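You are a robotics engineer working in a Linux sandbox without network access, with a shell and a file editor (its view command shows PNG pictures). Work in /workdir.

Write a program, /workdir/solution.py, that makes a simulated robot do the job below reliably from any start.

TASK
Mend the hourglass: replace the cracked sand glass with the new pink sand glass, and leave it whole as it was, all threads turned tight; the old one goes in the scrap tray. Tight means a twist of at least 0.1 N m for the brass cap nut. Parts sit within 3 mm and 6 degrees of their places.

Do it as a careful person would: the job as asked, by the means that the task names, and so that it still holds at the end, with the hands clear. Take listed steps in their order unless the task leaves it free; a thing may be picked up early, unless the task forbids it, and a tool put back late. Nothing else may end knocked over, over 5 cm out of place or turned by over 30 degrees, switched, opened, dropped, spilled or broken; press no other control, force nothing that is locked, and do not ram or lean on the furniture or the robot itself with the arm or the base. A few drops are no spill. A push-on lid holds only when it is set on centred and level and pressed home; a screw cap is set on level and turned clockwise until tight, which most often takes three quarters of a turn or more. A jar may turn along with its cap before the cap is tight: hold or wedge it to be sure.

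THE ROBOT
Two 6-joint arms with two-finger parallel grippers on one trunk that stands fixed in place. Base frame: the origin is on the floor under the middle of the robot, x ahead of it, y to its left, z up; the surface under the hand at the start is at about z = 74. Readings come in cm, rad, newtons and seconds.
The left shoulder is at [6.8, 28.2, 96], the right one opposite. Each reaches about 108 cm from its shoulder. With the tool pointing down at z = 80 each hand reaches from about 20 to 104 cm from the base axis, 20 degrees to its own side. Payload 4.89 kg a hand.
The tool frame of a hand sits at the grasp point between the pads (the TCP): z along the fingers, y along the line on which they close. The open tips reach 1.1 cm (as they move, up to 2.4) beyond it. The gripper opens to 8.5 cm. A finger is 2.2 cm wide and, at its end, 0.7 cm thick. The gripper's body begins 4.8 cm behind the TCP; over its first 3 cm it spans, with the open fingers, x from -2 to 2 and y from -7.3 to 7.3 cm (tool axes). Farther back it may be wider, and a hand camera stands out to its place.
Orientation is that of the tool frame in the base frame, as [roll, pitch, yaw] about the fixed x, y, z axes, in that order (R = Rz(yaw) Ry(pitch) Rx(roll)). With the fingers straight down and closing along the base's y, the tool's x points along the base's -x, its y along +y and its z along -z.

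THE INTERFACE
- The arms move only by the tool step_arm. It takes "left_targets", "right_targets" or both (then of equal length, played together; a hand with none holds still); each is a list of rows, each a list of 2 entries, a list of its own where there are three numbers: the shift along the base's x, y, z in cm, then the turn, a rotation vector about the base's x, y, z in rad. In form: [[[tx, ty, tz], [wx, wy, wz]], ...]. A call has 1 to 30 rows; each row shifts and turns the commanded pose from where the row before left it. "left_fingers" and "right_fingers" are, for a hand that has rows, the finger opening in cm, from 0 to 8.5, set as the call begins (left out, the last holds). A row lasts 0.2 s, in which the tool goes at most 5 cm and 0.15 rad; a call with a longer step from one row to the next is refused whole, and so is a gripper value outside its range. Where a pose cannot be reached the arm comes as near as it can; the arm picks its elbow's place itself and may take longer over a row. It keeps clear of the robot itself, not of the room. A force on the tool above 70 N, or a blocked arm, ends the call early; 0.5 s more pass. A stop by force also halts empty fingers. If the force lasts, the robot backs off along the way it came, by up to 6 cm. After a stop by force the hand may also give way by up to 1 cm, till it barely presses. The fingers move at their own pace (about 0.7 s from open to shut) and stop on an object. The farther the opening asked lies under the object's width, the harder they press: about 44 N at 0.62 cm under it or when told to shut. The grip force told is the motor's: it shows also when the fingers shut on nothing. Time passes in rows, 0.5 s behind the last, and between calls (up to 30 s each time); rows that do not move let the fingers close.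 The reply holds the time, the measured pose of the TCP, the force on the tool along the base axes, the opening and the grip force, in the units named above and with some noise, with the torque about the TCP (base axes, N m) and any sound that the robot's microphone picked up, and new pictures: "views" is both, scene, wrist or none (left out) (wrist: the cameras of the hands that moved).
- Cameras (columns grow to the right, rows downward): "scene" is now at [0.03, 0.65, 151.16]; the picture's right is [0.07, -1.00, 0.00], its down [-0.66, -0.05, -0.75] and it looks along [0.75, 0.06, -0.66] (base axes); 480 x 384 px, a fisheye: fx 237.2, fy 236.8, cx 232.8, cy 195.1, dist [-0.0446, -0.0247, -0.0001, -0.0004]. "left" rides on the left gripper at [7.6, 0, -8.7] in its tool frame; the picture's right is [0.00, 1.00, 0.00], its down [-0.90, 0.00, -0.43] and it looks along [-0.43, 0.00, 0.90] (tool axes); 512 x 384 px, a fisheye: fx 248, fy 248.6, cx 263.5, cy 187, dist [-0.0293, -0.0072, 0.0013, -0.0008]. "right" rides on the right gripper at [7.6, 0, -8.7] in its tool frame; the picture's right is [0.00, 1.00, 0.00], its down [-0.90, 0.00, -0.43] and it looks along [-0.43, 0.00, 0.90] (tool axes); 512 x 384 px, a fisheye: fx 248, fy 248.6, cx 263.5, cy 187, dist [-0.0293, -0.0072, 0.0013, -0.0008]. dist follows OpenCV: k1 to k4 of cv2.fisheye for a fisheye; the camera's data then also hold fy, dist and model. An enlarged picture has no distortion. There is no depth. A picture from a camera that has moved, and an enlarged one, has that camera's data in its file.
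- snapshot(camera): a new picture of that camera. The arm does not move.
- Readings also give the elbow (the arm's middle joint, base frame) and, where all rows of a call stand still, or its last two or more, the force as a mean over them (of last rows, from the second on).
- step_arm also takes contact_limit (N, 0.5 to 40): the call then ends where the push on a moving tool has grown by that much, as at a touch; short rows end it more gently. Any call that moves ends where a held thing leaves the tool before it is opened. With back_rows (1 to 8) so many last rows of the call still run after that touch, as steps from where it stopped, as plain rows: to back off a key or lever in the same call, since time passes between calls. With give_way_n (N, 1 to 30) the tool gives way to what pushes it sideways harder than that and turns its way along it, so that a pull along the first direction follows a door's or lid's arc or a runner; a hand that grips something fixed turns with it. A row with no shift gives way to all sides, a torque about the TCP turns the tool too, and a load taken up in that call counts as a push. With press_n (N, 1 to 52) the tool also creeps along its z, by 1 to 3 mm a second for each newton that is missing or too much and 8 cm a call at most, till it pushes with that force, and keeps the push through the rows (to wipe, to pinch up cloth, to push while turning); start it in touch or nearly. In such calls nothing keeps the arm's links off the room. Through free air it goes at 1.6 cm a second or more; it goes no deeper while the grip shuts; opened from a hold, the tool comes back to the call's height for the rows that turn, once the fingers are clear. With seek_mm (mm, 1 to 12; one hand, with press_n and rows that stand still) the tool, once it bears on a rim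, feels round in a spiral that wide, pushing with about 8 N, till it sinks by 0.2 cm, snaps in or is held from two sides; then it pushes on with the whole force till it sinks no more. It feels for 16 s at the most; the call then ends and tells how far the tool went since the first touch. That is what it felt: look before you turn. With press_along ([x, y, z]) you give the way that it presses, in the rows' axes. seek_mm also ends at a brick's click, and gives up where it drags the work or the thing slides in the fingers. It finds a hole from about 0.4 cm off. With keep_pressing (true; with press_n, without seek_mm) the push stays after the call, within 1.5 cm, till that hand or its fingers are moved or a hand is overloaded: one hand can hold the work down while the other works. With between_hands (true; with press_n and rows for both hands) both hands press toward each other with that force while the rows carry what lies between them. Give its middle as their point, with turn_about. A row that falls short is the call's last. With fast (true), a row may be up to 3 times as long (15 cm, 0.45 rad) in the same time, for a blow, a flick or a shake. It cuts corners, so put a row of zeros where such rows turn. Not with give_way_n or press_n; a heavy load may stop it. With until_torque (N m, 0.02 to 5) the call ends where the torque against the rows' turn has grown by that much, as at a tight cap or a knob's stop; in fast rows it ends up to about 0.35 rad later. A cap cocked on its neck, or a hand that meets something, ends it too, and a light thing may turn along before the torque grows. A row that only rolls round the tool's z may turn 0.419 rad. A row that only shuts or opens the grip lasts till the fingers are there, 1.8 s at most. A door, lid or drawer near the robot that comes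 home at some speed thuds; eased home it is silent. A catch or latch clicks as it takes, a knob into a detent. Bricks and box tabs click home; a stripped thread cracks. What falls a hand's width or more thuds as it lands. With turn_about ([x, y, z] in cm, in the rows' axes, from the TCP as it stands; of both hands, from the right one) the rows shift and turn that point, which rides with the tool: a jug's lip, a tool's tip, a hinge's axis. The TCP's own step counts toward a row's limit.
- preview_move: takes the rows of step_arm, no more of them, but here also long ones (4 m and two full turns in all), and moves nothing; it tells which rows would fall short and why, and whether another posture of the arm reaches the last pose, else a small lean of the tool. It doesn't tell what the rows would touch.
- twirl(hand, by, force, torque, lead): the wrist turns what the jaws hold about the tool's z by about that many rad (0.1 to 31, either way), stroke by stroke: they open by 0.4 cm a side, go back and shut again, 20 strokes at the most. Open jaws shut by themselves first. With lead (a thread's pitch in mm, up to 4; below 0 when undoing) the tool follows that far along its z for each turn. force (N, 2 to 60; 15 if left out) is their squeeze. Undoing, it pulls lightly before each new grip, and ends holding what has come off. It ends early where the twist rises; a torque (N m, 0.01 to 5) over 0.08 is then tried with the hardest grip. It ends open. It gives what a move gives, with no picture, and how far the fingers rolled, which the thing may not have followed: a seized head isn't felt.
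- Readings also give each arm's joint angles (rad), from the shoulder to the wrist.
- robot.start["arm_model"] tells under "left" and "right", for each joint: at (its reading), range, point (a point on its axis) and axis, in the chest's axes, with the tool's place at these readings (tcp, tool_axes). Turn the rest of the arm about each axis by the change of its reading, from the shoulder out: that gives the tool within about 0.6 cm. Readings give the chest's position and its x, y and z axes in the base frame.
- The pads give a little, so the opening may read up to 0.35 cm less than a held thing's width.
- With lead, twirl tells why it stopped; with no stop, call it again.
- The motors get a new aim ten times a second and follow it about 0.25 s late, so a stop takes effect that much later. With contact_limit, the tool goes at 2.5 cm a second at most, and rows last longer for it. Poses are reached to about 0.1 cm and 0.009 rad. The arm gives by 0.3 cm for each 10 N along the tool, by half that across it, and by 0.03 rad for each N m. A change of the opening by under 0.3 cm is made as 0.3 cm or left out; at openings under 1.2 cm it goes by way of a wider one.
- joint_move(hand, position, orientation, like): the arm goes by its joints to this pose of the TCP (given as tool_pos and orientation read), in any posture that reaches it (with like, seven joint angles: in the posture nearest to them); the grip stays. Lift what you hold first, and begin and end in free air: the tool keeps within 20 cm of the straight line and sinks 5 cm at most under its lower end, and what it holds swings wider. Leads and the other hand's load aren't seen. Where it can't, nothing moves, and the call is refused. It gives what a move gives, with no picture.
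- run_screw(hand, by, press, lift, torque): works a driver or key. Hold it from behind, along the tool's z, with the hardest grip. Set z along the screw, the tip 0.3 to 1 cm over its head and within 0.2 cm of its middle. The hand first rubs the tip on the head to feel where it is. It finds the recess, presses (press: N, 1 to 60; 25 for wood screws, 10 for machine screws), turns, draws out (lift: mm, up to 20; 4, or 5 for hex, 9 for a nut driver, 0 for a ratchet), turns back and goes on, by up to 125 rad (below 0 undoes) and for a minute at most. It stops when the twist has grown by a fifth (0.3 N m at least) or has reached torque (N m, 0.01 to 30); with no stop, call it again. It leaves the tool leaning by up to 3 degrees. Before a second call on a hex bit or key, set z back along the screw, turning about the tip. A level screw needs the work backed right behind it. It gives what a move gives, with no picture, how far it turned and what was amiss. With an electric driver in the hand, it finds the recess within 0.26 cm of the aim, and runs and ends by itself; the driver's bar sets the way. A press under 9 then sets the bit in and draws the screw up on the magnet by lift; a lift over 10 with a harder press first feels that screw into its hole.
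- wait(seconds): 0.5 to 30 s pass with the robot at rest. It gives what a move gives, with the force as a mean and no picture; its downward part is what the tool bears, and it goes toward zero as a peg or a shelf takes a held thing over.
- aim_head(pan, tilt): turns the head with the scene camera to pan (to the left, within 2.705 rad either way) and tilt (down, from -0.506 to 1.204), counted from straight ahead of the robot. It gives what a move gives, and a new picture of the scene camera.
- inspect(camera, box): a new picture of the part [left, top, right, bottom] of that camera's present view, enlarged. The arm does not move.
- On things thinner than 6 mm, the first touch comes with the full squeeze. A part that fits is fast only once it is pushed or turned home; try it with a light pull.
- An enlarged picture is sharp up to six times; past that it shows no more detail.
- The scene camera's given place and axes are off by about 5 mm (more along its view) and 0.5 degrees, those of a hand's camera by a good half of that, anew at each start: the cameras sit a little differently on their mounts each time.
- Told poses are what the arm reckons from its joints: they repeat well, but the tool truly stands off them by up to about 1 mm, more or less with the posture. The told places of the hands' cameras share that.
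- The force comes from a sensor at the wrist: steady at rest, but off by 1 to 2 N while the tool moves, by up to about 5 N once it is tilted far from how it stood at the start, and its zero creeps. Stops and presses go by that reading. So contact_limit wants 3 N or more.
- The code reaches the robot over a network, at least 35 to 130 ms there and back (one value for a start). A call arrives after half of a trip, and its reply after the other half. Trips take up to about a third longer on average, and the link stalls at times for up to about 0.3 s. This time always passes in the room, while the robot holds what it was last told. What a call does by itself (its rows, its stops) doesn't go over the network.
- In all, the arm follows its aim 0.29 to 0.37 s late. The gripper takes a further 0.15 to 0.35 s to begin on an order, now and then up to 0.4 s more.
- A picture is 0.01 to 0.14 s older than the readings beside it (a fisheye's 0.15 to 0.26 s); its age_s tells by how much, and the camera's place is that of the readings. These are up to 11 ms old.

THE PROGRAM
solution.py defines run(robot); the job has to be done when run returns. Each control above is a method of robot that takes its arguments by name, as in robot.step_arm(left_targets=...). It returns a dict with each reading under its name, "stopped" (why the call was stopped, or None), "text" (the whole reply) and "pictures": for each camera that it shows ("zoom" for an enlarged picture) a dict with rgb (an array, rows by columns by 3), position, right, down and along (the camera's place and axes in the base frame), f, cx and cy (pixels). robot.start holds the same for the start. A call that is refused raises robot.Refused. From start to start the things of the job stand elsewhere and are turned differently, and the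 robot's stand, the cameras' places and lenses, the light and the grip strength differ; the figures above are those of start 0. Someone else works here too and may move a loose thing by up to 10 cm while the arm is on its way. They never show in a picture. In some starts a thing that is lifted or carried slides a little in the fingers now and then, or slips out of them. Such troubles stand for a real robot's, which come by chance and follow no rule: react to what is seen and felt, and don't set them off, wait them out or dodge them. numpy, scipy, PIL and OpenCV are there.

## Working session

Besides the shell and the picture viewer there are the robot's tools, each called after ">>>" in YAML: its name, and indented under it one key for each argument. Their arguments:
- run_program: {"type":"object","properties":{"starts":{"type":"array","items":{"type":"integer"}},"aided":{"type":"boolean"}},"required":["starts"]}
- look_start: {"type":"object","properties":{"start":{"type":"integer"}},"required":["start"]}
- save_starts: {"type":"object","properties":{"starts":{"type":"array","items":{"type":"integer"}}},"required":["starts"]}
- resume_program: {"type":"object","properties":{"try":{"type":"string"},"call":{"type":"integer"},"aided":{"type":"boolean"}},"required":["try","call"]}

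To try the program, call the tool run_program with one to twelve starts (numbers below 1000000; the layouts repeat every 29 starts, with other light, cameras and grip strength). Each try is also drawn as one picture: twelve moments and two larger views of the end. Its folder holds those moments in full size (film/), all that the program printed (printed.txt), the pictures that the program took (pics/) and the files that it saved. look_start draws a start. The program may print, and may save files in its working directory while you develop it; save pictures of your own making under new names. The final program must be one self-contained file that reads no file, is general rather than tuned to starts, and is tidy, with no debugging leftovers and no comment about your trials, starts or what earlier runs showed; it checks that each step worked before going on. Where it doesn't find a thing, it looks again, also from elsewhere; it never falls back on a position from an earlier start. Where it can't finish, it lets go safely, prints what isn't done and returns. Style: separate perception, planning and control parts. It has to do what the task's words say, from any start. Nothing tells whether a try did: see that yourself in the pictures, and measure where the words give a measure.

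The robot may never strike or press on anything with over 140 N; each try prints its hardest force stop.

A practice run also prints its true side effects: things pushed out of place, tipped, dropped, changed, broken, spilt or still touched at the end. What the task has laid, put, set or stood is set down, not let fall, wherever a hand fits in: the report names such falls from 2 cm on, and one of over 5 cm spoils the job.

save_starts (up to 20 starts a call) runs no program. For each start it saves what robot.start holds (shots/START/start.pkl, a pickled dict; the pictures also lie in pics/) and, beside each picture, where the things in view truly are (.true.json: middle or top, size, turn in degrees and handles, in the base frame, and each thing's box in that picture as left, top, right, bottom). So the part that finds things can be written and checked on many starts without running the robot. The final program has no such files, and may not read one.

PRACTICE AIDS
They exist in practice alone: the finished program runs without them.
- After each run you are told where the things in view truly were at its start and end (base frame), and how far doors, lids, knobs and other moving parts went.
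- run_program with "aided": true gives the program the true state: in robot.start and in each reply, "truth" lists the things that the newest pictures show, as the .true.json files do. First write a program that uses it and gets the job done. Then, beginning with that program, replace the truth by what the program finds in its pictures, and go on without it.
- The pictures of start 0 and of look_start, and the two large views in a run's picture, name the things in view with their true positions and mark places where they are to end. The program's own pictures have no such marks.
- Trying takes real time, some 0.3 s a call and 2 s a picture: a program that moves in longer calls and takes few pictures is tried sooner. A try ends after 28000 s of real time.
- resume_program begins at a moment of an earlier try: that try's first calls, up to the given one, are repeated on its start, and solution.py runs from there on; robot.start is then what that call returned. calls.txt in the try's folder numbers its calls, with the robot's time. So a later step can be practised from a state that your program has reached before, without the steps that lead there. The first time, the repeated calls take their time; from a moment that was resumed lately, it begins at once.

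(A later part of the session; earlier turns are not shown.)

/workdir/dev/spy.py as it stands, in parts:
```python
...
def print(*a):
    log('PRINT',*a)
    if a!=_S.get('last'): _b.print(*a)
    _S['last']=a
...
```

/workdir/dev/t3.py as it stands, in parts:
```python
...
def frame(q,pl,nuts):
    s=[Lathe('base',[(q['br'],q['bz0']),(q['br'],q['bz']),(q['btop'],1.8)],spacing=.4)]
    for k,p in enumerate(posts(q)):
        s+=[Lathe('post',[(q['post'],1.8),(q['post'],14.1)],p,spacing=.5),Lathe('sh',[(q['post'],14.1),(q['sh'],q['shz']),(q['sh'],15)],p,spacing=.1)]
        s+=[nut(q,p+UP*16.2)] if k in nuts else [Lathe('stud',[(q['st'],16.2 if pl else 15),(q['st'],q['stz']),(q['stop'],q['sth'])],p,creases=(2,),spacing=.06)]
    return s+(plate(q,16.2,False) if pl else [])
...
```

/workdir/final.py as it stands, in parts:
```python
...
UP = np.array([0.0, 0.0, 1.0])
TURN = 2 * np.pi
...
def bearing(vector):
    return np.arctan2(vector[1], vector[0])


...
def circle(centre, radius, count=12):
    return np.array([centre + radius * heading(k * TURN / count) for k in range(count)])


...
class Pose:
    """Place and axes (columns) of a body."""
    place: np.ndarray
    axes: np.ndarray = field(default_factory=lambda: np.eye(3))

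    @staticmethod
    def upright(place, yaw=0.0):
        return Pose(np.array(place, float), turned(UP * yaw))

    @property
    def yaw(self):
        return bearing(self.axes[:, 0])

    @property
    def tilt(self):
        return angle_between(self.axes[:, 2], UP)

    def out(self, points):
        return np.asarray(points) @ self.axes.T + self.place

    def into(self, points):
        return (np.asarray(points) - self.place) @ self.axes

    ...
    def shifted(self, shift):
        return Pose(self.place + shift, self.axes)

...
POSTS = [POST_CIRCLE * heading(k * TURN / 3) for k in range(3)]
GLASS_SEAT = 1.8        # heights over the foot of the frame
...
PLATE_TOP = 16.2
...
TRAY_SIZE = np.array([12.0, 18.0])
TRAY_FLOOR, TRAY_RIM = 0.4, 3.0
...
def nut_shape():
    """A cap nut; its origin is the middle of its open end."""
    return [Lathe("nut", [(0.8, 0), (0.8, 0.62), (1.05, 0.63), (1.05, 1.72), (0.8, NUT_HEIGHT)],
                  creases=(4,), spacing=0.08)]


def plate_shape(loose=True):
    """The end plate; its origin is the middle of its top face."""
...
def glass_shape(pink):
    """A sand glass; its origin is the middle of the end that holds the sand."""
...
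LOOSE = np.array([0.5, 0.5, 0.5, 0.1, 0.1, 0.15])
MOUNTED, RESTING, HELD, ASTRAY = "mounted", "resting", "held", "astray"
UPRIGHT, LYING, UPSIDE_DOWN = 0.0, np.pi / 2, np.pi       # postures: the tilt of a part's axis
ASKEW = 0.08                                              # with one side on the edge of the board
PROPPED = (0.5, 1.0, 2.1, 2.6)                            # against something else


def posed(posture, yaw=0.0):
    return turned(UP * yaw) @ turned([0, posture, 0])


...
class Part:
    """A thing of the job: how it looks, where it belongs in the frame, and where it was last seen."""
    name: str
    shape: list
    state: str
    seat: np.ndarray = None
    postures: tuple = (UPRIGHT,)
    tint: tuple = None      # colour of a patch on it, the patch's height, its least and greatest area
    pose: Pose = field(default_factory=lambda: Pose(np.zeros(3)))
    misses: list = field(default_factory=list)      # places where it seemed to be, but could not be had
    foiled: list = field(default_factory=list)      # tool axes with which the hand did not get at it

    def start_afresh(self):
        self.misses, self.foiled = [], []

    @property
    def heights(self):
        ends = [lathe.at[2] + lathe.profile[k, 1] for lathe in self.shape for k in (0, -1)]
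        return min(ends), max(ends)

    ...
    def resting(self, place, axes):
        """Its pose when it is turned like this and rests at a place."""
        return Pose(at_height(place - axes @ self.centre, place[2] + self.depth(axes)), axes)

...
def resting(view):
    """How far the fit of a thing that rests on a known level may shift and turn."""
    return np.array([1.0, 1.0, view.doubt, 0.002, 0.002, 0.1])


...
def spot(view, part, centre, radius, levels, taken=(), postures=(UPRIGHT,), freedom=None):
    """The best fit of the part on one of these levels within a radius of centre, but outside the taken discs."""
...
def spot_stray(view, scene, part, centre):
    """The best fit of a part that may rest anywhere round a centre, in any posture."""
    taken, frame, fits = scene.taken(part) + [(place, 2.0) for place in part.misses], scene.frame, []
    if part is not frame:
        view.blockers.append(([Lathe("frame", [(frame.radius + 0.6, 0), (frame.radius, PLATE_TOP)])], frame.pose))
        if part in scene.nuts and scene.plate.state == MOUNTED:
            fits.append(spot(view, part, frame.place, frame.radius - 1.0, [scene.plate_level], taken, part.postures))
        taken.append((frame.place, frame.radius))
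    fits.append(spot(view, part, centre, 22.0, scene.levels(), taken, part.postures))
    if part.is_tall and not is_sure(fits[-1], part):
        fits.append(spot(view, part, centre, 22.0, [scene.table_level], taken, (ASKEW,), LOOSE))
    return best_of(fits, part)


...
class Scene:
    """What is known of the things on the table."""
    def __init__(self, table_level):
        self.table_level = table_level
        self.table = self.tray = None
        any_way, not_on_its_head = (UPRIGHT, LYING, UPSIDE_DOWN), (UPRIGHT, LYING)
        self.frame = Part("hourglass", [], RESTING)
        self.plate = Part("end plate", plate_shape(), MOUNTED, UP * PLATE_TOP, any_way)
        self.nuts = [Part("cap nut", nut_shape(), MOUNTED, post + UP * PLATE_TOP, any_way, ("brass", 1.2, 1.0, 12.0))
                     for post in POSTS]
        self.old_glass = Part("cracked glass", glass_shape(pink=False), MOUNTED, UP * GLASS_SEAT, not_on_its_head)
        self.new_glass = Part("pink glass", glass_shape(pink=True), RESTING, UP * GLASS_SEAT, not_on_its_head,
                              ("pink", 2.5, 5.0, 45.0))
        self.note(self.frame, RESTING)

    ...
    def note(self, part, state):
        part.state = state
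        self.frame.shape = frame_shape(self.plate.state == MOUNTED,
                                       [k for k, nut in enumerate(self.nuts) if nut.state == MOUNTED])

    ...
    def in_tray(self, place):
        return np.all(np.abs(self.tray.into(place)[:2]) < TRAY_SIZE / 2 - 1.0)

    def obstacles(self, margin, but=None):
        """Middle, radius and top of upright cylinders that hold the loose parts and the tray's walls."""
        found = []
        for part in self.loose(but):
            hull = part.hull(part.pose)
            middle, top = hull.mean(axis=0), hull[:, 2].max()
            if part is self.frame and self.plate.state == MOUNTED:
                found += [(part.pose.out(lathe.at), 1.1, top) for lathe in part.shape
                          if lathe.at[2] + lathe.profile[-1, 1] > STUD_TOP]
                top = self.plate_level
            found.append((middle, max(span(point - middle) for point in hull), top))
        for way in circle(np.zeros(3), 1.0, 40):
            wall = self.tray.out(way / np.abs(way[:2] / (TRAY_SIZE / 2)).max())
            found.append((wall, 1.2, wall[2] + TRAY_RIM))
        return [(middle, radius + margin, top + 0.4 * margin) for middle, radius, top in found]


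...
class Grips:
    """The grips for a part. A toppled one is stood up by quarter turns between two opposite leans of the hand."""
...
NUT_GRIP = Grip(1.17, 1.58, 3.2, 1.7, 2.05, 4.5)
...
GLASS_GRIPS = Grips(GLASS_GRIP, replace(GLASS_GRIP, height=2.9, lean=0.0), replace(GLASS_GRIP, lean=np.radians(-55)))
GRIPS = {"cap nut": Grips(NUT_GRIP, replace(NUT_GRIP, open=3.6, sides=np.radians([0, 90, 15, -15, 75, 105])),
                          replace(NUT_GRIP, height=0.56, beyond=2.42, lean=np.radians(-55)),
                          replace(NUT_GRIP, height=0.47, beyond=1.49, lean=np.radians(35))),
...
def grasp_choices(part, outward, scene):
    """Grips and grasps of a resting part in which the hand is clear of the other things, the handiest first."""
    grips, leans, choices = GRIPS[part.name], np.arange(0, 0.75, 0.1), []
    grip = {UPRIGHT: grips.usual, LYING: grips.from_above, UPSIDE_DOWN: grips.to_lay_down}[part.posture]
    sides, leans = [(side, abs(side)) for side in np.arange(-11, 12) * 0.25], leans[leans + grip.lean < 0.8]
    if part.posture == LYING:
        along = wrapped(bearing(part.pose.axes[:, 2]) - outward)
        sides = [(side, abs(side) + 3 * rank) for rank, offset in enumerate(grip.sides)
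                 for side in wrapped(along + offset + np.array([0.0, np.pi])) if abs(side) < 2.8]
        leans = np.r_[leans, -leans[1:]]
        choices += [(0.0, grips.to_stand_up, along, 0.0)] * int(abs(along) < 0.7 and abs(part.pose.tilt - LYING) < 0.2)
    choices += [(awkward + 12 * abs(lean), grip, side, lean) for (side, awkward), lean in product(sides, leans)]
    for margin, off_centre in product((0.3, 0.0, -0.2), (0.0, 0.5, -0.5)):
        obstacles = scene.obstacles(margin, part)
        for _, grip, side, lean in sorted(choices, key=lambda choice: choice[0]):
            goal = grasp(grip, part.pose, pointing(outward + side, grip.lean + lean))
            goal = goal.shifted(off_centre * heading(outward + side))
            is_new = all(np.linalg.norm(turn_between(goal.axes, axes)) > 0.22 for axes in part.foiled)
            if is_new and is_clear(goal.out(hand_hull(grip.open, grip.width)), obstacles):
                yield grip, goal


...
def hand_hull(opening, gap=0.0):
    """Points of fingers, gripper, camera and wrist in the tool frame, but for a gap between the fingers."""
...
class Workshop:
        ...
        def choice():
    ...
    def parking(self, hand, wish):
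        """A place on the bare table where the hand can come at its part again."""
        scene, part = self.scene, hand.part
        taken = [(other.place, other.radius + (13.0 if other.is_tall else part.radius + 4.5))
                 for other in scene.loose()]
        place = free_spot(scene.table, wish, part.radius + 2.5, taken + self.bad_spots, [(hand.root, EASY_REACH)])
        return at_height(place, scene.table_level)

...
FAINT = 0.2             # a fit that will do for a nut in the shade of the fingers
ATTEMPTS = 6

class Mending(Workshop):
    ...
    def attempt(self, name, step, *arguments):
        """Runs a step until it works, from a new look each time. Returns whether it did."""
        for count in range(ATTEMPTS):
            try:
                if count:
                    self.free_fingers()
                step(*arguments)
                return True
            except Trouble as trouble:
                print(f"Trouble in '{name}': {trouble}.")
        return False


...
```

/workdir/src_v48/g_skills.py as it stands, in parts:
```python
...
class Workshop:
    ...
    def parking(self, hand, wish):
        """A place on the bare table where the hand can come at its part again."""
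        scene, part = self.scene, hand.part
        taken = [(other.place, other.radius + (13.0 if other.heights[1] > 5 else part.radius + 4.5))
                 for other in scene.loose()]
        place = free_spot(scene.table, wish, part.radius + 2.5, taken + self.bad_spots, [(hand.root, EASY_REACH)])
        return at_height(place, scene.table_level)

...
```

>>> run_program:
  starts: [116,117,118,119,120,121,122,123,124,125,126,127]

```text
start 116: the program crashed; ended at 1198 s after 694 calls; force stops 0; side effects: none; picture: runs/050_start116/film.png
truly, at the start (base frame, cm): hourglass frame middle [82.2, 6.3, 83.2], turned -92.0 degrees; pink sand glass middle [88.6, 19.1, 81.2], turned -92.0 degrees; hourglass end plate middle [82.1, 6.3, 90.7], turned -92.0 degrees; brass cap nut middle [79.7, 2.4, 91.9], turned -92.0 degrees; cracked sand glass middle [82.2, 6.3, 83.0], turned -92.0 degrees; scrap tray top [84.4, -13.8, 75.1], turned -92.0 degrees
truly, at the end (base frame, cm): hourglass frame middle [65.0, 6.5, 82.5], turned -108.0 degrees; pink sand glass middle [65.0, 6.5, 82.3], turned -153.0 degrees; hourglass end plate middle [65.1, 6.5, 90.0], turned -108.0 degrees; brass cap nut middle [69.5, 5.1, 91.2], turned 137.0 degrees; brass cap nut middle [64.0, 11.1, 91.2], turned 144.0 degrees; brass cap nut middle [70.5, 33.4, 75.0], turned -163.0 degrees; cracked sand glass middle [82.9, -14.3, 81.6], turned -130.0 degrees; scrap tray top [84.4, -13.8, 75.1], turned -92.0 degrees; blue work board middle [85.2, 6.2, 74.3], turned -92.0 degrees; scrap tray middle [84.4, -13.8, 76.2], turned -92.0 degrees; hourglass leaflet middle [112.1, 33.3, 87.3], turned -90.0 degrees
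Traceback (most recent call last):
  File "solution.py", line 1862, in run
    if not job.attempt(*step):
           ~~~~~~~~~~~^^^^^^^
  File "solution.py", line 1851, in attempt
    step(*arguments)
    ~~~~^^^^^^^^^^^^
  File "solution.py", line 1755, in put_nut_on
    self.start_nut(nut)
    ~~~~~~~~~~~~~~^^^^^
  File "solution.py", line 1708, in start_nut
    self.fetch(hand, nut)
    ~~~~~~~~~~^^^^^^^^^^^
  File "solution.py", line 1360, in fetch
    self.pick_up(hand, part, bound_for)
    ~~~~~~~~~~~~^^^^^^^^^^^^^^^^^^^^^^^
  File "solution.py", line 1346, in pick_up
    self.find(hand, part, lambda _: choice()[2], GRIPS[part.name].usual.open)
    ~~~~~~~~~^^^^^^^^^^^^^^^^^^^^^^^^^^^^^^^^^^^^^^^^^^^^^^^^^^^^^^^^^^^^^^^^
  File "solution.py", line 1258, in find
    if not self.measure(hand, part, thorough=searched):
           ~~~~~~~~~~~~^^^^^^^^^^^^^^^^^^^^^^^^^^^^^^^
  File "solution.py", line 1208, in measure
    tilts = () if fit else (ASKEW,) * part.is_tall + PROPPED * (part is not self.scene.frame)
                           ~~~~~~~~~^~~~~~~~~~~~~~
TypeError: can't multiply sequence by non-int of type 'numpy.bool'

start 117: the program ran to its end; ended at 500 s after 341 calls; force stops 0; side effects: none; picture: runs/050_start117/film.png
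truly, at the start (base frame, cm): hourglass frame middle [86.6, 10.3, 83.2], turned -89.0 degrees; pink sand glass middle [92.3, 23.4, 81.2], turned -89.0 degrees; hourglass end plate middle [86.6, 10.3, 90.7], turned -89.0 degrees; brass cap nut middle [91.3, 10.4, 91.9], turned -89.0 degrees; brass cap nut middle [84.2, 14.3, 91.9], turned -89.0 degrees; brass cap nut middle [84.3, 6.2, 91.9], turned -89.0 degrees; cracked sand glass middle [86.6, 10.3, 83.0], turned -89.0 degrees; scrap tray top [90.0, -9.6, 75.1], turned -89.0 degrees
truly, at the end (base frame, cm): hourglass frame middle [71.5, 2.6, 82.5], turned -81.0 degrees; pink sand glass middle [92.3, 23.4, 81.2], turned -89.0 degrees; hourglass end plate middle [71.5, 2.6, 90.0], turned -81.0 degrees; brass cap nut middle [86.1, -1.8, 75.7], turned 53.0 degrees; brass cap nut middle [68.5, 6.2, 91.2], turned -81.0 degrees; brass cap nut middle [69.8, -1.8, 91.2], turned -81.0 degrees; cracked sand glass middle [71.5, 2.6, 82.3], turned -81.0 degrees; scrap tray top [90.0, -9.8, 75.1], turned -88.0 degrees
Trouble in 'bring the hourglass near': the hourglass has left the fingers.
Trouble in 'take nut 1 off': the cap nut has left the fingers.
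Trouble in 'take nut 1 off': the left hand cannot get at the cap nut.
Trouble in 'take nut 1 off': the cap nut is nowhere to be seen.
Trouble in 'take nut 1 off': the left hand cannot get at the cap nut.
Trouble in 'take nut 1 off': the cap nut is nowhere to be seen.
Trouble in 'take nut 1 off': the left hand cannot get at the cap nut.
Not done: take nut 1 off, take nut 2 off, take nut 3 off, check the right camera, take the end plate off, put the cracked glass in the tray, put the pink glass in, put the end plate on, screw nut 1 tight, screw nut 2 tight, screw nut 3 tight, put the hourglass back, clear the hands.

start 118: the program ran to its end; ended at 1682 s after 970 calls; force stops 0; side effects: none; picture: runs/050_start118/film.png
truly, at the start (base frame, cm): hourglass frame middle [82.4, -3.0, 83.2], turned -93.0 degrees; pink sand glass middle [89.0, 9.7, 81.2], turned -93.0 degrees; hourglass end plate middle [82.4, -3.0, 90.7], turned -93.0 degrees; brass cap nut middle [80.2, 1.2, 91.9], turned -93.0 degrees; brass cap nut middle [79.8, -6.9, 91.9], turned -93.0 degrees; cracked sand glass middle [82.4, -3.0, 83.0], turned -93.0 degrees; scrap tray top [84.3, -23.1, 75.1], turned -93.0 degrees
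truly, at the end (base frame, cm): hourglass frame middle [82.3, -2.9, 83.2], turned -93.0 degrees; pink sand glass middle [82.3, -2.9, 83.0], turned -138.0 degrees; hourglass end plate middle [82.4, -2.9, 90.7], turned -93.0 degrees; brass cap nut middle [87.0, -3.2, 91.9], turned 166.0 degrees; brass cap nut middle [80.2, 1.3, 91.9], turned 155.0 degrees; brass cap nut middle [79.8, -6.9, 91.9], turned 162.0 degrees; cracked sand glass middle [82.6, -23.6, 81.6], turned -136.0 degrees; scrap tray top [84.3, -23.1, 75.1], turned -93.0 degrees
Trouble in 'put the pink glass in': the pink glass has slid in the fingers.
Trouble in 'put the pink glass in': the pink glass has slid in the fingers.
The hourglass is mended.

start 119: the program crashed; ended at 756 s after 465 calls; force stops 0; side effects: none; picture: runs/050_start119/film.png
truly, at the start (base frame, cm): hourglass frame middle [86.8, 8.9, 83.2], turned -88.0 degrees; pink sand glass middle [92.5, 22.1, 81.2], turned -88.0 degrees; hourglass end plate middle [86.8, 8.9, 90.7], turned -88.0 degrees; brass cap nut middle [91.5, 9.0, 91.9], turned -88.0 degrees; brass cap nut middle [84.4, 12.9, 91.9], turned -88.0 degrees; cracked sand glass middle [86.8, 8.9, 83.0], turned -88.0 degrees; scrap tray top [90.4, -11.0, 75.1], turned -88.0 degrees
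truly, at the end (base frame, cm): hourglass frame middle [68.4, 2.7, 82.5], turned -80.0 degrees; pink sand glass middle [68.4, 2.8, 82.3], turned -124.0 degrees; hourglass end plate middle [69.5, -11.6, 75.7], turned -86.0 degrees; brass cap nut middle [72.5, 35.1, 75.0], turned -149.0 degrees; brass cap nut middle [72.6, 28.1, 75.0], turned -162.0 degrees; brass cap nut middle [71.5, 21.6, 75.0], turned -163.0 degrees; cracked sand glass middle [88.8, -11.7, 81.6], turned -130.0 degrees; scrap tray middle [90.4, -11.0, 76.2], turned -88.0 degrees; blue work board middle [89.8, 9.0, 74.3], turned -88.0 degrees
Traceback (most recent call last):
  File "solution.py", line 1862, in run
    if not job.attempt(*step):
           ~~~~~~~~~~~^^^^^^^
  File "solution.py", line 1851, in attempt
    step(*arguments)
    ~~~~^^^^^^^^^^^^
  File "solution.py", line 1781, in put_plate_on
    self.take_out(hand, plate)
    ~~~~~~~~~~~~~^^^^^^^^^^^^^
  File "solution.py", line 1416, in take_out
    return self.fetch(hand, part)
           ~~~~~~~~~~^^^^^^^^^^^^
  File "solution.py", line 1360, in fetch
    self.pick_up(hand, part, bound_for)
    ~~~~~~~~~~~~^^^^^^^^^^^^^^^^^^^^^^^
  File "solution.py", line 1346, in pick_up
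    self.find(hand, part, lambda _: choice()[2], GRIPS[part.name].usual.open)
    ~~~~~~~~~^^^^^^^^^^^^^^^^^^^^^^^^^^^^^^^^^^^^^^^^^^^^^^^^^^^^^^^^^^^^^^^^
  File "solution.py", line 1258, in find
    if not self.measure(hand, part, thorough=searched):
           ~~~~~~~~~~~~^^^^^^^^^^^^^^^^^^^^^^^^^^^^^^^
  File "solution.py", line 1208, in measure
    tilts = () if fit else (ASKEW,) * part.is_tall + PROPPED * (part is not self.scene.frame)
                           ~~~~~~~~~^~~~~~~~~~~~~~
TypeError: can't multiply sequence by non-int of type 'numpy.bool'

start 120: the program ran to its end; ended at 1563 s after 958 calls; force stops 0; side effects: none; picture: runs/050_start120/film.png
truly, at the start (base frame, cm): hourglass frame middle [87.1, 6.9, 83.2], turned -91.0 degrees; pink sand glass middle [93.2, 19.8, 81.2], turned -91.0 degrees; hourglass end plate middle [87.1, 6.9, 90.7], turned -91.0 degrees; brass cap nut middle [91.8, 6.8, 91.9], turned -91.0 degrees; brass cap nut middle [84.8, 11.0, 91.9], turned -91.0 degrees; cracked sand glass middle [87.1, 6.9, 83.0], turned -91.0 degrees; scrap tray top [89.9, -13.1, 75.1], turned -91.0 degrees
truly, at the end (base frame, cm): hourglass frame middle [87.2, 6.9, 83.2], turned -91.0 degrees; pink sand glass middle [87.2, 6.9, 83.0], turned -137.0 degrees; hourglass end plate middle [87.2, 6.9, 90.7], turned -91.0 degrees; brass cap nut middle [91.9, 6.8, 91.9], turned 154.0 degrees; brass cap nut middle [84.9, 11.0, 91.9], turned 146.0 degrees; brass cap nut middle [84.8, 2.8, 91.9], turned -173.0 degrees; cracked sand glass middle [88.1, -13.9, 81.6], turned -131.0 degrees; scrap tray top [89.9, -13.1, 75.1], turned -91.0 degrees
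Trouble in 'take nut 3 off': the cap nut has left the fingers.
The hourglass is mended.

start 121: the program ran to its end; ended at 1475 s after 860 calls; force stops 0; side effects: none; picture: runs/050_start121/film.png
truly, at the start (base frame, cm): hourglass frame middle [81.5, 6.7, 83.2], turned -90.0 degrees; pink sand glass middle [87.4, 19.7, 81.2], turned -90.0 degrees; hourglass end plate middle [81.5, 6.7, 90.7], turned -90.0 degrees; brass cap nut middle [86.2, 6.7, 91.9], turned -90.0 degrees; brass cap nut middle [79.1, 10.7, 91.9], turned -90.0 degrees; cracked sand glass middle [81.5, 6.7, 83.0], turned -90.0 degrees; scrap tray top [84.6, -13.3, 75.1], turned -90.0 degrees
truly, at the end (base frame, cm): hourglass frame middle [81.6, 6.8, 83.2], turned -89.0 degrees; pink sand glass middle [81.6, 6.8, 83.0], turned -133.0 degrees; hourglass end plate middle [81.6, 6.8, 90.7], turned -89.0 degrees; brass cap nut middle [86.3, 6.9, 91.9], turned 143.0 degrees; brass cap nut middle [79.1, 10.8, 91.9], turned 173.0 degrees; brass cap nut middle [79.3, 2.6, 91.9], turned -179.0 degrees; cracked sand glass middle [83.1, -13.9, 81.6], turned -130.0 degrees; scrap tray top [84.6, -13.3, 75.1], turned -90.0 degrees
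The hourglass is mended.

start 122: the program ran to its end; ended at 1464 s after 888 calls; force stops 0; side effects: none; picture: runs/050_start122/film.png
truly, at the start (base frame, cm): hourglass frame middle [81.2, 9.7, 83.2], turned -89.0 degrees; pink sand glass middle [87.1, 22.8, 81.2], turned -89.0 degrees; hourglass end plate middle [81.2, 9.7, 90.7], turned -89.0 degrees; brass cap nut middle [85.9, 9.8, 91.9], turned -89.0 degrees; brass cap nut middle [78.9, 13.8, 91.9], turned -89.0 degrees; cracked sand glass middle [81.2, 9.7, 83.0], turned -89.0 degrees; scrap tray top [84.5, -10.2, 75.1], turned -89.0 degrees
truly, at the end (base frame, cm): hourglass frame middle [81.4, 9.8, 83.2], turned -89.0 degrees; pink sand glass middle [81.5, 9.8, 83.0], turned -134.0 degrees; hourglass end plate middle [81.5, 9.7, 90.7], turned -90.0 degrees; brass cap nut middle [86.1, 9.8, 91.9], turned 150.0 degrees; brass cap nut middle [79.0, 13.8, 91.9], turned 130.0 degrees; brass cap nut middle [79.1, 5.7, 91.9], turned 173.0 degrees; cracked sand glass middle [82.9, -11.0, 81.6], turned -129.0 degrees; scrap tray top [84.5, -10.2, 75.1], turned -89.0 degrees
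The hourglass is mended.

start 123: the program ran to its end; ended at 1652 s after 1011 calls; force stops 0; side effects: none; picture: runs/050_start123/film.png
truly, at the start (base frame, cm): hourglass frame middle [81.5, -0.4, 83.2], turned -89.0 degrees; pink sand glass middle [87.2, 12.7, 81.2], turned -89.0 degrees; hourglass end plate middle [81.5, -0.4, 90.7], turned -89.0 degrees; brass cap nut middle [86.2, -0.3, 91.9], turned -89.0 degrees; brass cap nut middle [79.1, 3.6, 91.9], turned -89.0 degrees; brass cap nut middle [79.2, -4.6, 91.9], turned -89.0 degrees; cracked sand glass middle [81.5, -0.4, 83.0], turned -89.0 degrees; scrap tray top [84.9, -20.4, 75.1], turned -89.0 degrees
truly, at the end (base frame, cm): hourglass frame middle [81.4, -0.5, 83.2], turned -88.0 degrees; pink sand glass middle [81.4, -0.5, 83.0], turned -132.0 degrees; hourglass end plate middle [81.4, -0.5, 90.7], turned -88.0 degrees; brass cap nut middle [86.1, -0.3, 91.9], turned 145.0 degrees; brass cap nut middle [78.8, 3.5, 91.9], turned 177.0 degrees; brass cap nut middle [79.2, -4.7, 91.9], turned -169.0 degrees; cracked sand glass middle [83.3, -21.0, 81.6], turned -134.0 degrees; scrap tray top [84.9, -20.4, 75.1], turned -89.0 degrees
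Trouble in 'bring the hourglass near': the hourglass has left the fingers.
Trouble in 'put the pink glass in': the pink glass has slid in the fingers.
The hourglass is mended.

start 124: the program ran to its end; ended at 1536 s after 904 calls; force stops 0; side effects: none; picture: runs/050_start124/film.png
truly, at the start (base frame, cm): hourglass frame middle [82.0, 13.8, 83.2], turned -88.0 degrees; pink sand glass middle [87.5, 27.0, 81.2], turned -88.0 degrees; hourglass end plate middle [82.0, 13.8, 90.7], turned -88.0 degrees; cracked sand glass middle [82.0, 13.8, 83.0], turned -88.0 degrees; scrap tray top [85.6, -6.1, 75.1], turned -88.0 degrees
truly, at the end (base frame, cm): hourglass frame middle [82.1, 13.8, 83.2], turned -88.0 degrees; pink sand glass middle [82.0, 13.9, 83.0], turned -135.0 degrees; hourglass end plate middle [82.1, 13.9, 90.7], turned -88.0 degrees; brass cap nut middle [86.8, 14.0, 91.9], turned 140.0 degrees; brass cap nut middle [79.6, 17.8, 91.9], turned 145.0 degrees; brass cap nut middle [79.9, 9.7, 91.9], turned 166.0 degrees; cracked sand glass middle [84.0, -6.9, 81.6], turned -126.0 degrees; scrap tray top [85.6, -6.1, 75.1], turned -88.0 degrees
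The hourglass is mended.

start 125: the program ran to its end; ended at 1404 s after 869 calls; force stops 0; side effects: none; picture: runs/050_start125/film.png
truly, at the start (base frame, cm): hourglass frame middle [82.4, 6.7, 83.2], turned -91.0 degrees; pink sand glass middle [88.6, 19.6, 81.2], turned -91.0 degrees; hourglass end plate middle [82.4, 6.7, 90.7], turned -91.0 degrees; brass cap nut middle [80.1, 10.8, 91.9], turned -91.0 degrees; brass cap nut middle [80.0, 2.7, 91.9], turned -91.0 degrees; cracked sand glass middle [82.4, 6.7, 83.0], turned -91.0 degrees; scrap tray top [85.1, -13.3, 75.1], turned -91.0 degrees
truly, at the end (base frame, cm): hourglass frame middle [82.4, 6.7, 83.2], turned -91.0 degrees; pink sand glass middle [82.4, 6.7, 83.0], turned -136.0 degrees; hourglass end plate middle [82.5, 6.8, 90.7], turned -90.0 degrees; brass cap nut middle [87.1, 6.7, 91.9], turned 161.0 degrees; brass cap nut middle [80.1, 10.8, 91.9], turned 156.0 degrees; brass cap nut middle [80.0, 2.7, 91.9], turned 162.0 degrees; cracked sand glass middle [83.3, -13.9, 81.6], turned -129.0 degrees; scrap tray top [85.1, -13.3, 75.1], turned -91.0 degrees
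The hourglass is mended.

start 126: the program crashed; ended at 758 s after 442 calls; force stops 0; side effects: none; picture: runs/050_start126/film.png
truly, at the start (base frame, cm): hourglass frame middle [86.5, 10.4, 83.2], turned -91.0 degrees; pink sand glass middle [92.8, 23.3, 81.2], turned -91.0 degrees; hourglass end plate middle [86.5, 10.4, 90.7], turned -91.0 degrees; brass cap nut middle [91.2, 10.3, 91.9], turned -91.0 degrees; brass cap nut middle [84.3, 14.6, 91.9], turned -91.0 degrees; cracked sand glass middle [86.5, 10.4, 83.0], turned -91.0 degrees; scrap tray top [89.0, -9.6, 75.1], turned -91.0 degrees
truly, at the end (base frame, cm): hourglass frame middle [67.2, 5.4, 82.5], turned -98.0 degrees; pink sand glass middle [67.2, 5.3, 82.3], turned -147.0 degrees; hourglass end plate middle [60.9, -8.1, 75.7], turned -112.0 degrees; brass cap nut middle [71.0, 37.2, 75.0], turned -151.0 degrees; brass cap nut middle [71.0, 30.3, 75.0], turned -156.0 degrees; brass cap nut middle [72.4, 23.8, 75.0], turned -161.0 degrees; cracked sand glass middle [87.5, -10.2, 81.6], turned -128.0 degrees; scrap tray top [89.0, -9.6, 75.1], turned -91.0 degrees; scrap tray middle [89.0, -9.6, 76.2], turned -91.0 degrees; blue work board middle [89.5, 10.4, 74.3], turned -91.0 degrees
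Traceback (most recent call last):
  File "solution.py", line 1862, in run
    if not job.attempt(*step):
           ~~~~~~~~~~~^^^^^^^
  File "solution.py", line 1851, in attempt
    step(*arguments)
    ~~~~^^^^^^^^^^^^
  File "solution.py", line 1781, in put_plate_on
    self.take_out(hand, plate)
    ~~~~~~~~~~~~~^^^^^^^^^^^^^
  File "solution.py", line 1416, in take_out
    return self.fetch(hand, part)
           ~~~~~~~~~~^^^^^^^^^^^^
  File "solution.py", line 1360, in fetch
    self.pick_up(hand, part, bound_for)
    ~~~~~~~~~~~~^^^^^^^^^^^^^^^^^^^^^^^
  File "solution.py", line 1346, in pick_up
    self.find(hand, part, lambda _: choice()[2], GRIPS[part.name].usual.open)
    ~~~~~~~~~^^^^^^^^^^^^^^^^^^^^^^^^^^^^^^^^^^^^^^^^^^^^^^^^^^^^^^^^^^^^^^^^
  File "solution.py", line 1258, in find
    if not self.measure(hand, part, thorough=searched):
           ~~~~~~~~~~~~^^^^^^^^^^^^^^^^^^^^^^^^^^^^^^^
  File "solution.py", line 1208, in measure
    tilts = () if fit else (ASKEW,) * part.is_tall + PROPPED * (part is not self.scene.frame)
                           ~~~~~~~~~^~~~~~~~~~~~~~
TypeError: can't multiply sequence by non-int of type 'numpy.bool'

start 127: the program ran to its end; ended at 1408 s after 830 calls; force stops 0; side effects: none; picture: runs/050_start127/film.png
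truly, at the start (base frame, cm): hourglass frame middle [81.3, -2.9, 83.2], turned -92.0 degrees; pink sand glass middle [87.6, 10.0, 81.2], turned -92.0 degrees; hourglass end plate middle [81.2, -2.9, 90.7], turned -92.0 degrees; brass cap nut middle [86.0, -3.0, 91.9], turned -92.0 degrees; brass cap nut middle [79.0, 1.3, 91.9], turned -92.0 degrees; brass cap nut middle [78.8, -6.9, 91.9], turned -92.0 degrees; cracked sand glass middle [81.3, -2.9, 83.0], turned -92.0 degrees; scrap tray top [83.7, -22.9, 75.1], turned -92.0 degrees
truly, at the end (base frame, cm): hourglass frame middle [81.3, -3.0, 83.2], turned -92.0 degrees; pink sand glass middle [81.4, -3.0, 83.0], turned -132.0 degrees; hourglass end plate middle [81.3, -3.1, 90.7], turned -92.0 degrees; brass cap nut middle [86.0, -3.2, 91.9], turned 142.0 degrees; brass cap nut middle [79.1, 1.1, 91.9], turned 147.0 degrees; brass cap nut middle [78.8, -7.0, 91.9], turned 140.0 degrees; cracked sand glass middle [82.1, -23.7, 81.6], turned -136.0 degrees; scrap tray top [83.7, -22.9, 75.1], turned -92.0 degrees
The hourglass is mended.
```

```bash
cd /workdir; cat dev/g1.py; ls runs/050_start117/pics | tail -30 | tr '\n' ' '; cat dev/lastpics.py; python dev/lastpics.py 050_start117 -6
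```

```text
import glob,sys
for _f in sorted(glob.glob('/workdir/src/[a-e]_*.py')): exec(open(_f).read())
rng=np.random.default_rng(0)
def trial(posture,mounted,where):
    sc=Scene(74.); sc.tray=Pose(np.array([84,-30,74.7])); sc.frame.pose=Pose.upright([62,7,74.],rng.uniform(0,TURN)); sc.note(sc.new_glass,MOUNTED)
    for k,n in enumerate(sc.nuts): sc.note(n,MOUNTED if k<mounted else ASTRAY)
    n=sc.nuts[2]; F=sc.frame.pose
    while True:
        r=rng.uniform(0,5.5**2)**.5 if where=='top' else rng.uniform(7.05,11); p=F.place+r*heading(rng.uniform(0,TURN))
        if where!='top' : break
        if r>2.1 and all(span(p-F.out(q))>(2.1 if k<mounted else 1.35) for k,q in enumerate(POSTS)): break
    n.pose=n.resting(at_height(p,sc.plate_level if where=='top' else 74.),posed(posture,rng.uniform(0,TURN))); sc.note(n,RESTING)
    out=bearing(p-np.array([6.8,28.2,0]))
    try: return next(grasp_choices(n,out,sc),None) is not None
    except TypeError: return next(grasp_choices(n,out,sc.obstacles(0.3,n)),None) is not None
for where in ('top','side'):
  for posture in (UPRIGHT,LYING,UPSIDE_DOWN):
    print(where,round(posture,1),[np.mean([trial(posture,m,where) for _ in range(40)]) for m in ((0,1,2) if where=='top' else (2,))])
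302_zoom.json 302_zoom.png 308_zoom.json 308_zoom.png 318_zoom.json 318_zoom.png 331_zoom.json 331_zoom.png 334_zoom.json 334_zoom.png 337_zoom.json 337_zoom.png 342_zoom.json 342_zoom.png 346_zoom.json 346_zoom.png 356_zoom.json 356_zoom.png 358_scene.json 358_scene.png 360_zoom.json 360_zoom.png 365_zoom.json 365_zoom.png 366_zoom.json 366_zoom.png 371_zoom.json 371_zoom.png 372_zoom.json 372_zoom.png import glob,sys,cv2,numpy as np
run=sys.argv[1]; ks=[int(x) for x in sys.argv[2:]]
fs=sorted(glob.glob(f'/workdir/runs/{run}/pics/*_zoom.png'),key=lambda f:int(f.split('/')[-1].split('_')[0]))
L=[l for l in open(f'/workdir/runs/{run}/log.txt') if ' ZOOM ' in l]
idx={int(l[1:l.index(']')]):f for l,f in zip(L,fs[len(fs)-len(L):])}
if ks[0]<0: ks=sorted(idx)[ks[0]:]
ims=[]
for k in ks:
    if k in idx:
        im=cv2.resize(cv2.imread(idx[k]),(400,400)); cv2.putText(im,str(k),(5,20),0,0.7,(0,255,0),2); ims.append(im); print(k,idx[k].split('/')[-1],end='; ')
while len(ims)%4: ims.append(ims[0]*0)
cv2.imwrite('/tmp/a.png',np.vstack([np.hstack(ims[i:i+4]) for i in range(0,len(ims),4)]))Traceback (most recent call last):
  File "/workdir/dev/lastpics.py", line 4, in <module>
    L=[l for l in open(f'/workdir/runs/{run}/log.txt') if ' ZOOM ' in l]
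                  ~~~~^^^^^^^^^^^^^^^^^^^^^^^^^^^^^^^^
FileNotFoundError: [Errno 2] No such file or directory: '/workdir/runs/050_start117/log.txt'
```

View /tmp/a.png

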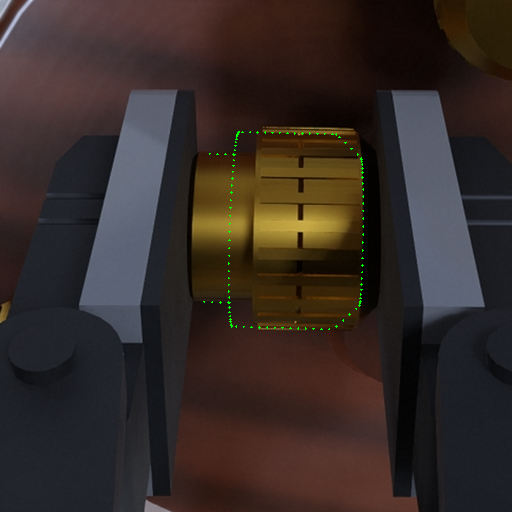

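```bash
cd /workdir && cat > dev/pm.py <<'E'
import glob,sys,cv2,numpy as np
run=sys.argv[1]; ks=[int(x) for x in sys.argv[2:]]
fs={int(f.split('/')[-1].split('_')[0]):f for f in glob.glob(f'/workdir/runs/{run}/pics/*_zoom.png')}
if ks[0]<0: ks=sorted(fs)[ks[0]:]
ims=[]
for k in ks:
    im=cv2.resize(cv2.imread(fs[k]),(400,400)); cv2.putText(im,str(k),(5,20),0,0.7,(0,255,0),2); ims.append(im)
while len(ims)%3: ims.append(ims[0]*0)
cv2.imwrite('/tmp/a.png',np.vstack([np.hstack(ims[i:i+3]) for i in range(0,len(ims),3)]))
E
python dev/pm.py 050_start117 360 365 366 371 372 356; cut -d' ' -f4 runs/050_start117/calls.txt | sed -n 150,341p | uniq -c | awk '{printf "%s×%s ",$1,$2}'
```

```text
1×step_arm 1×wait 1×inspect 6×step_arm 1×preview_move 1×step_arm 1×wait 2×inspect 1×preview_move 2×step_arm 1×wait 2×inspect 1×preview_move 2×step_arm 1×wait 2×inspect 2×preview_move 1×step_arm 1×wait 1×inspect 4×preview_move 1×step_arm 1×wait 1×inspect 4×preview_move 1×step_arm 1×wait 1×inspect 7×preview_move 1×step_arm 1×wait 1×inspect 7×preview_move 1×step_arm 1×preview_move 1×step_arm 1×wait 1×inspect 1×step_arm 1×wait 1×inspect 1×step_arm 1×wait 1×inspect 2×preview_move 1×step_arm 1×wait 1×inspect 1×step_arm 1×wait 1×inspect 7×preview_move 1×step_arm 1×wait 1×inspect 1×step_arm 1×aim_head 1×wait 1×inspect 1×preview_move 2×step_arm 1×wait 2×inspect 2×preview_move 1×step_arm 1×wait 2×inspect 1×preview_move 1×step_arm 1×wait 2×inspect 2×preview_move 1×step_arm 1×wait 1×inspect 3×preview_move 1×step_arm 1×wait 1×inspect 3×preview_move 1×step_arm 1×wait 1×inspect 7×preview_move 1×step_arm 1×wait 1×inspect 7×preview_move 1×step_arm 1×preview_move 1×step_arm 1×wait 1×inspect 1×step_arm 1×wait 1×inspect 1×step_arm 1×wait 1×inspect 2×preview_move 1×step_arm 1×wait 1×inspect 1×step_arm 1×wait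 1×inspect 7×preview_move 1×step_arm 1×wait 1×inspect 1×step_arm 1×aim_head 1×wait 1×inspect 1×preview_move 2×step_arm 1×wait 2×inspect 2×preview_move 1×step_arm 1×wait 2×inspect 1×step_arm 
```

View /tmp/a.png

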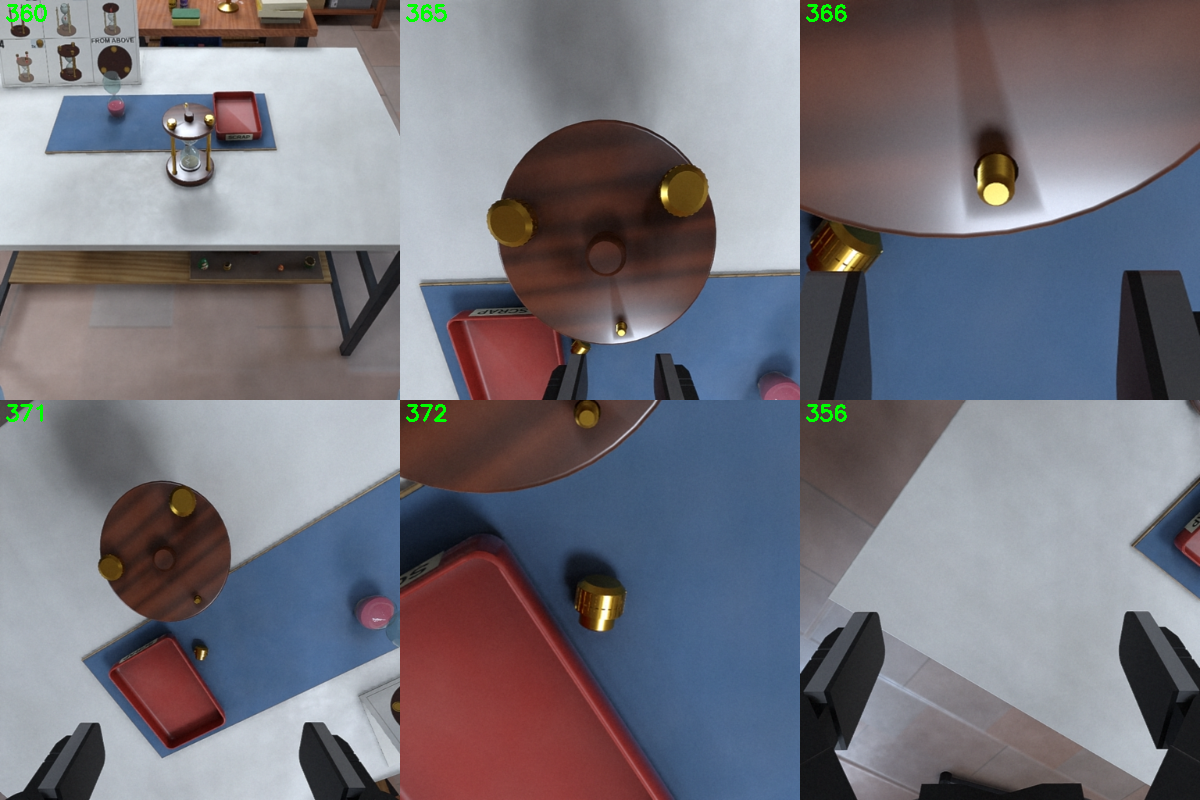

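```bash
cd /workdir && python - <<'E'
def sub(f,a,b):
    s=open(f).read(); assert s.count(a)==1,(f,a,s.count(a)); open(f,'w').write(s.replace(a,b))
d='src/d_finding.py'; g='src/g_skills.py'; e='src/e_planning.py'; h='src/h_job.py'
sub(d,'''    @property
    def is_tall(self):
        return self.heights[1] > 5

''','')
sub(d,'''    tint: tuple = None      # colour''','''    leanings: tuple = PROPPED       # tilts at which it may rest on the edge of, or against, something else
    tint: tuple = None      # colour''')
sub(d,'''ASKEW = 0.08                                              # with one side on the edge of the board
PROPPED = (0.5, 1.0, 2.1, 2.6)                            # against something else
''','''ASKEW = 0.08                                              # a tall part with one side on the edge of the board
PROPPED = (0.5, 1.0, 2.1, 2.6)
''')
sub(d,'''    if part.is_tall and not''','''    if ASKEW in part.leanings and not''')
sub(d,'''        any_way, not_on_its_head = (UPRIGHT, LYING, UPSIDE_DOWN), (UPRIGHT, LYING)
        self.frame = Part("hourglass", [], RESTING)
        self.plate = Part("end plate", plate_shape(), MOUNTED, UP * PLATE_TOP, any_way)
        self.nuts = [Part("cap nut", nut_shape(), MOUNTED, post + UP * PLATE_TOP, any_way, ("brass", 1.2, 1.0, 12.0))
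                     for post in POSTS]
        self.old_glass = Part("cracked glass", glass_shape(pink=False), MOUNTED, UP * GLASS_SEAT, not_on_its_head)
        self.new_glass = Part("pink glass", glass_shape(pink=True), RESTING, UP * GLASS_SEAT, not_on_its_head,
                              ("pink", 2.5, 5.0, 45.0))
''','''        any_way = (UPRIGHT, LYING, UPSIDE_DOWN)
        glass = {"seat": UP * GLASS_SEAT, "postures": (UPRIGHT, LYING), "leanings": (ASKEW, *PROPPED)}
        self.frame = Part("hourglass", [], RESTING, leanings=(ASKEW,))
        self.plate = Part("end plate", plate_shape(), MOUNTED, UP * PLATE_TOP, any_way)
        self.nuts = [Part("cap nut", nut_shape(), MOUNTED, post + UP * PLATE_TOP, any_way,
                          tint=("brass", 1.2, 1.0, 12.0)) for post in POSTS]
        self.old_glass = Part("cracked glass", glass_shape(pink=False), MOUNTED, **glass)
        self.new_glass = Part("pink glass", glass_shape(pink=True), RESTING, tint=("pink", 2.5, 5.0, 45.0), **glass)
''')
sub(g,'''            tilts = () if fit else (ASKEW,) * part.is_tall + PROPPED * (part is not self.scene.frame)
            leaning = spot(*where, (UPRIGHT, *tilts), LOOSE)
''','''            leaning = spot(*where, (UPRIGHT,) if fit else (UPRIGHT, *part.leanings), LOOSE)
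''')
sub(g,'''(13.0 if other.is_tall else''','''(13.0 if other.heights[1] > 5 else''')
sub(e,'''GRIPS = {"cap nut": Grips(NUT_GRIP, replace(NUT_GRIP, open=3.6, sides=np.radians([0, 90, 15, -15, 75, 105])),
''','''NUT_SIDES = np.radians([0, 90, 15, -15, 75, 105, 30, -30, 60, 120, 45, -45])       # the fingers turn it square
GRIPS = {"cap nut": Grips(NUT_GRIP, replace(NUT_GRIP, open=3.6, sides=NUT_SIDES),
''')
sub(e,'''product((0.3, 0.0, -0.2), (0.0, 0.5, -0.5))''','''product((0.3, 0.0, -0.3, -0.6, -0.9), (0.0, 0.5, -0.5))''')
sub(e,'''    """Grips and grasps of a resting part in which the hand is clear of the other things, the handiest first."""''','''    """Grips and grasps of a resting part that keep the hand off the other things, the roomiest and handiest first."""''')
sub(h,'''            except Trouble as trouble:
                print(''','''            except (Trouble, ArithmeticError, ValueError, cv2.error) as trouble:
                print(''')
sub(h,'ATTEMPTS = 6','ATTEMPTS = 8')
E
./build.sh; awk 'length>120' final.py; cat > dev/g2.py <<'E'
import glob,sys,time
for _f in sorted(glob.glob('/workdir/src/[a-e]_*.py')): exec(open(_f).read())
rng=np.random.default_rng(0)
def trial(posture,where,err):
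    sc=Scene(74.); true=Pose.upright([90,-9.8,74.7],np.radians(-88)); sc.tray=true.shifted(np.r_[rng.uniform(-err,err,2),0]); sc.frame.pose=Pose.upright([71.5,2.6,74.],rng.uniform(0,TURN)); sc.new_glass.pose=Pose(np.array([92,23,74.7]))
    n=sc.nuts[0]; gap=1.05+rng.exponential(0.5); k=rng.integers(2); H=TRAY_SIZE/2
    q=rng.uniform(-1,1,2)*(H-(2.0 if where=='in' else 0)); q[k]=(H[k]+(gap if where=='out' else -gap-0.6))*(-1 if where=='out' and k==0 else rng.choice([-1,1]))
    p=true.out(np.r_[q,0.4*(where=='in')]); n.pose=n.resting(p,posed(posture,rng.uniform(0,TURN))); sc.note(n,RESTING)
    t=time.time(); c=next(grasp_choices(n,bearing(p-np.array([6.8,28.2,0])),sc),None); t=time.time()-t
    if c is None: return 0,0,t
    pts=true.into(c[1].out(hand_hull(c[0].open,c[0].width))); low=pts[pts[:,2]<3.0]; d=(np.abs(low[:,:2])-H).max(axis=1)
    ok=(d>0).all() if where=='out' else (d<-0.4).all()
    return 1,int(ok),t
for where in ('out','in'):
  for posture in (UPRIGHT,LYING,UPSIDE_DOWN):
    print(where,round(posture,1),np.mean([trial(posture,where,0.6) for _ in range(25)],axis=0).round(2))
E
python dev/g2.py; python dev/g1.py
```

```text
1864 final.py
out 0.0 [1.   0.6  0.92]
out 1.6 [1.   0.72 1.5 ]
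out 3.1 [1.   0.52 0.31]
in 0.0 [1.   0.6  0.87]
in 1.6 [1.   0.52 1.59]
in 3.1 [1.   0.32 0.26]
top 0.0 [np.float64(1.0), np.float64(1.0), np.float64(1.0)]
top 1.6 [np.float64(1.0), np.float64(1.0), np.float64(1.0)]
top 3.1 [np.float64(1.0), np.float64(1.0), np.float64(1.0)]
side 0.0 [np.float64(1.0)]
side 1.6 [np.float64(1.0)]
side 3.1 [np.float64(1.0)]
```

```bash
cd /workdir && python - <<'E'
def sub(f,a,b):
    s=open(f).read(); assert s.count(a)==1,(f,a,s.count(a)); open(f,'w').write(s.replace(a,b))
d='src/d_finding.py'; g='src/g_skills.py'; e='src/e_planning.py'; h='src/h_job.py'
sub(d,'''        for way in circle(np.zeros(3), 1.0, 40):
            wall = self.tray.out(way / np.abs(way[:2] / (TRAY_SIZE / 2)).max())
            found.append((wall, 1.2, wall[2] + TRAY_RIM))
''','''        behind_wall = TRAY_SIZE / 2 + (0.6 if but and self.in_tray(but.place) else -1.0)
        for way in circle(np.zeros(3), 1.0, 60):
            wall = self.tray.out(way / np.abs(way[:2] / behind_wall).max())
            found.append((wall, 2.0, wall[2] + TRAY_RIM))
''')
sub(e,'''    """Grips and grasps of a resting part that keep the hand off the other things, the roomiest and handiest first."""''','''    """Grips and grasps of a resting part that keep the hand off other things, the roomiest and handiest first."""''')
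E
./build.sh; awk 'length>120' final.py; python dev/g2.py
```

```text
1865 final.py
out 0.0 [0.88 0.88 0.98]
out 1.6 [0.92 0.92 1.7 ]
out 3.1 [0.76 0.68 0.37]
in 0.0 [0.72 0.52 1.28]
in 1.6 [0.64 0.48 2.4 ]
in 3.1 [0.72 0.2  0.34]
```

```bash
cd /workdir && sed -i 's/product((0.3, 0.0, -0.3, -0.6, -0.9), /product((0.3, 0.0, -0.3, -0.6, -0.9, -1.3), /' src/e_planning.py && ./build.sh && python dev/g2.py
```

```text
1865 final.py
out 0.0 [1.   1.   1.14]
out 1.6 [1.   1.   1.56]
out 3.1 [0.92 0.76 0.32]
in 0.0 [0.8  0.52 1.4 ]
in 1.6 [0.8  0.52 2.73]
in 3.1 [0.84 0.2  0.37]
```

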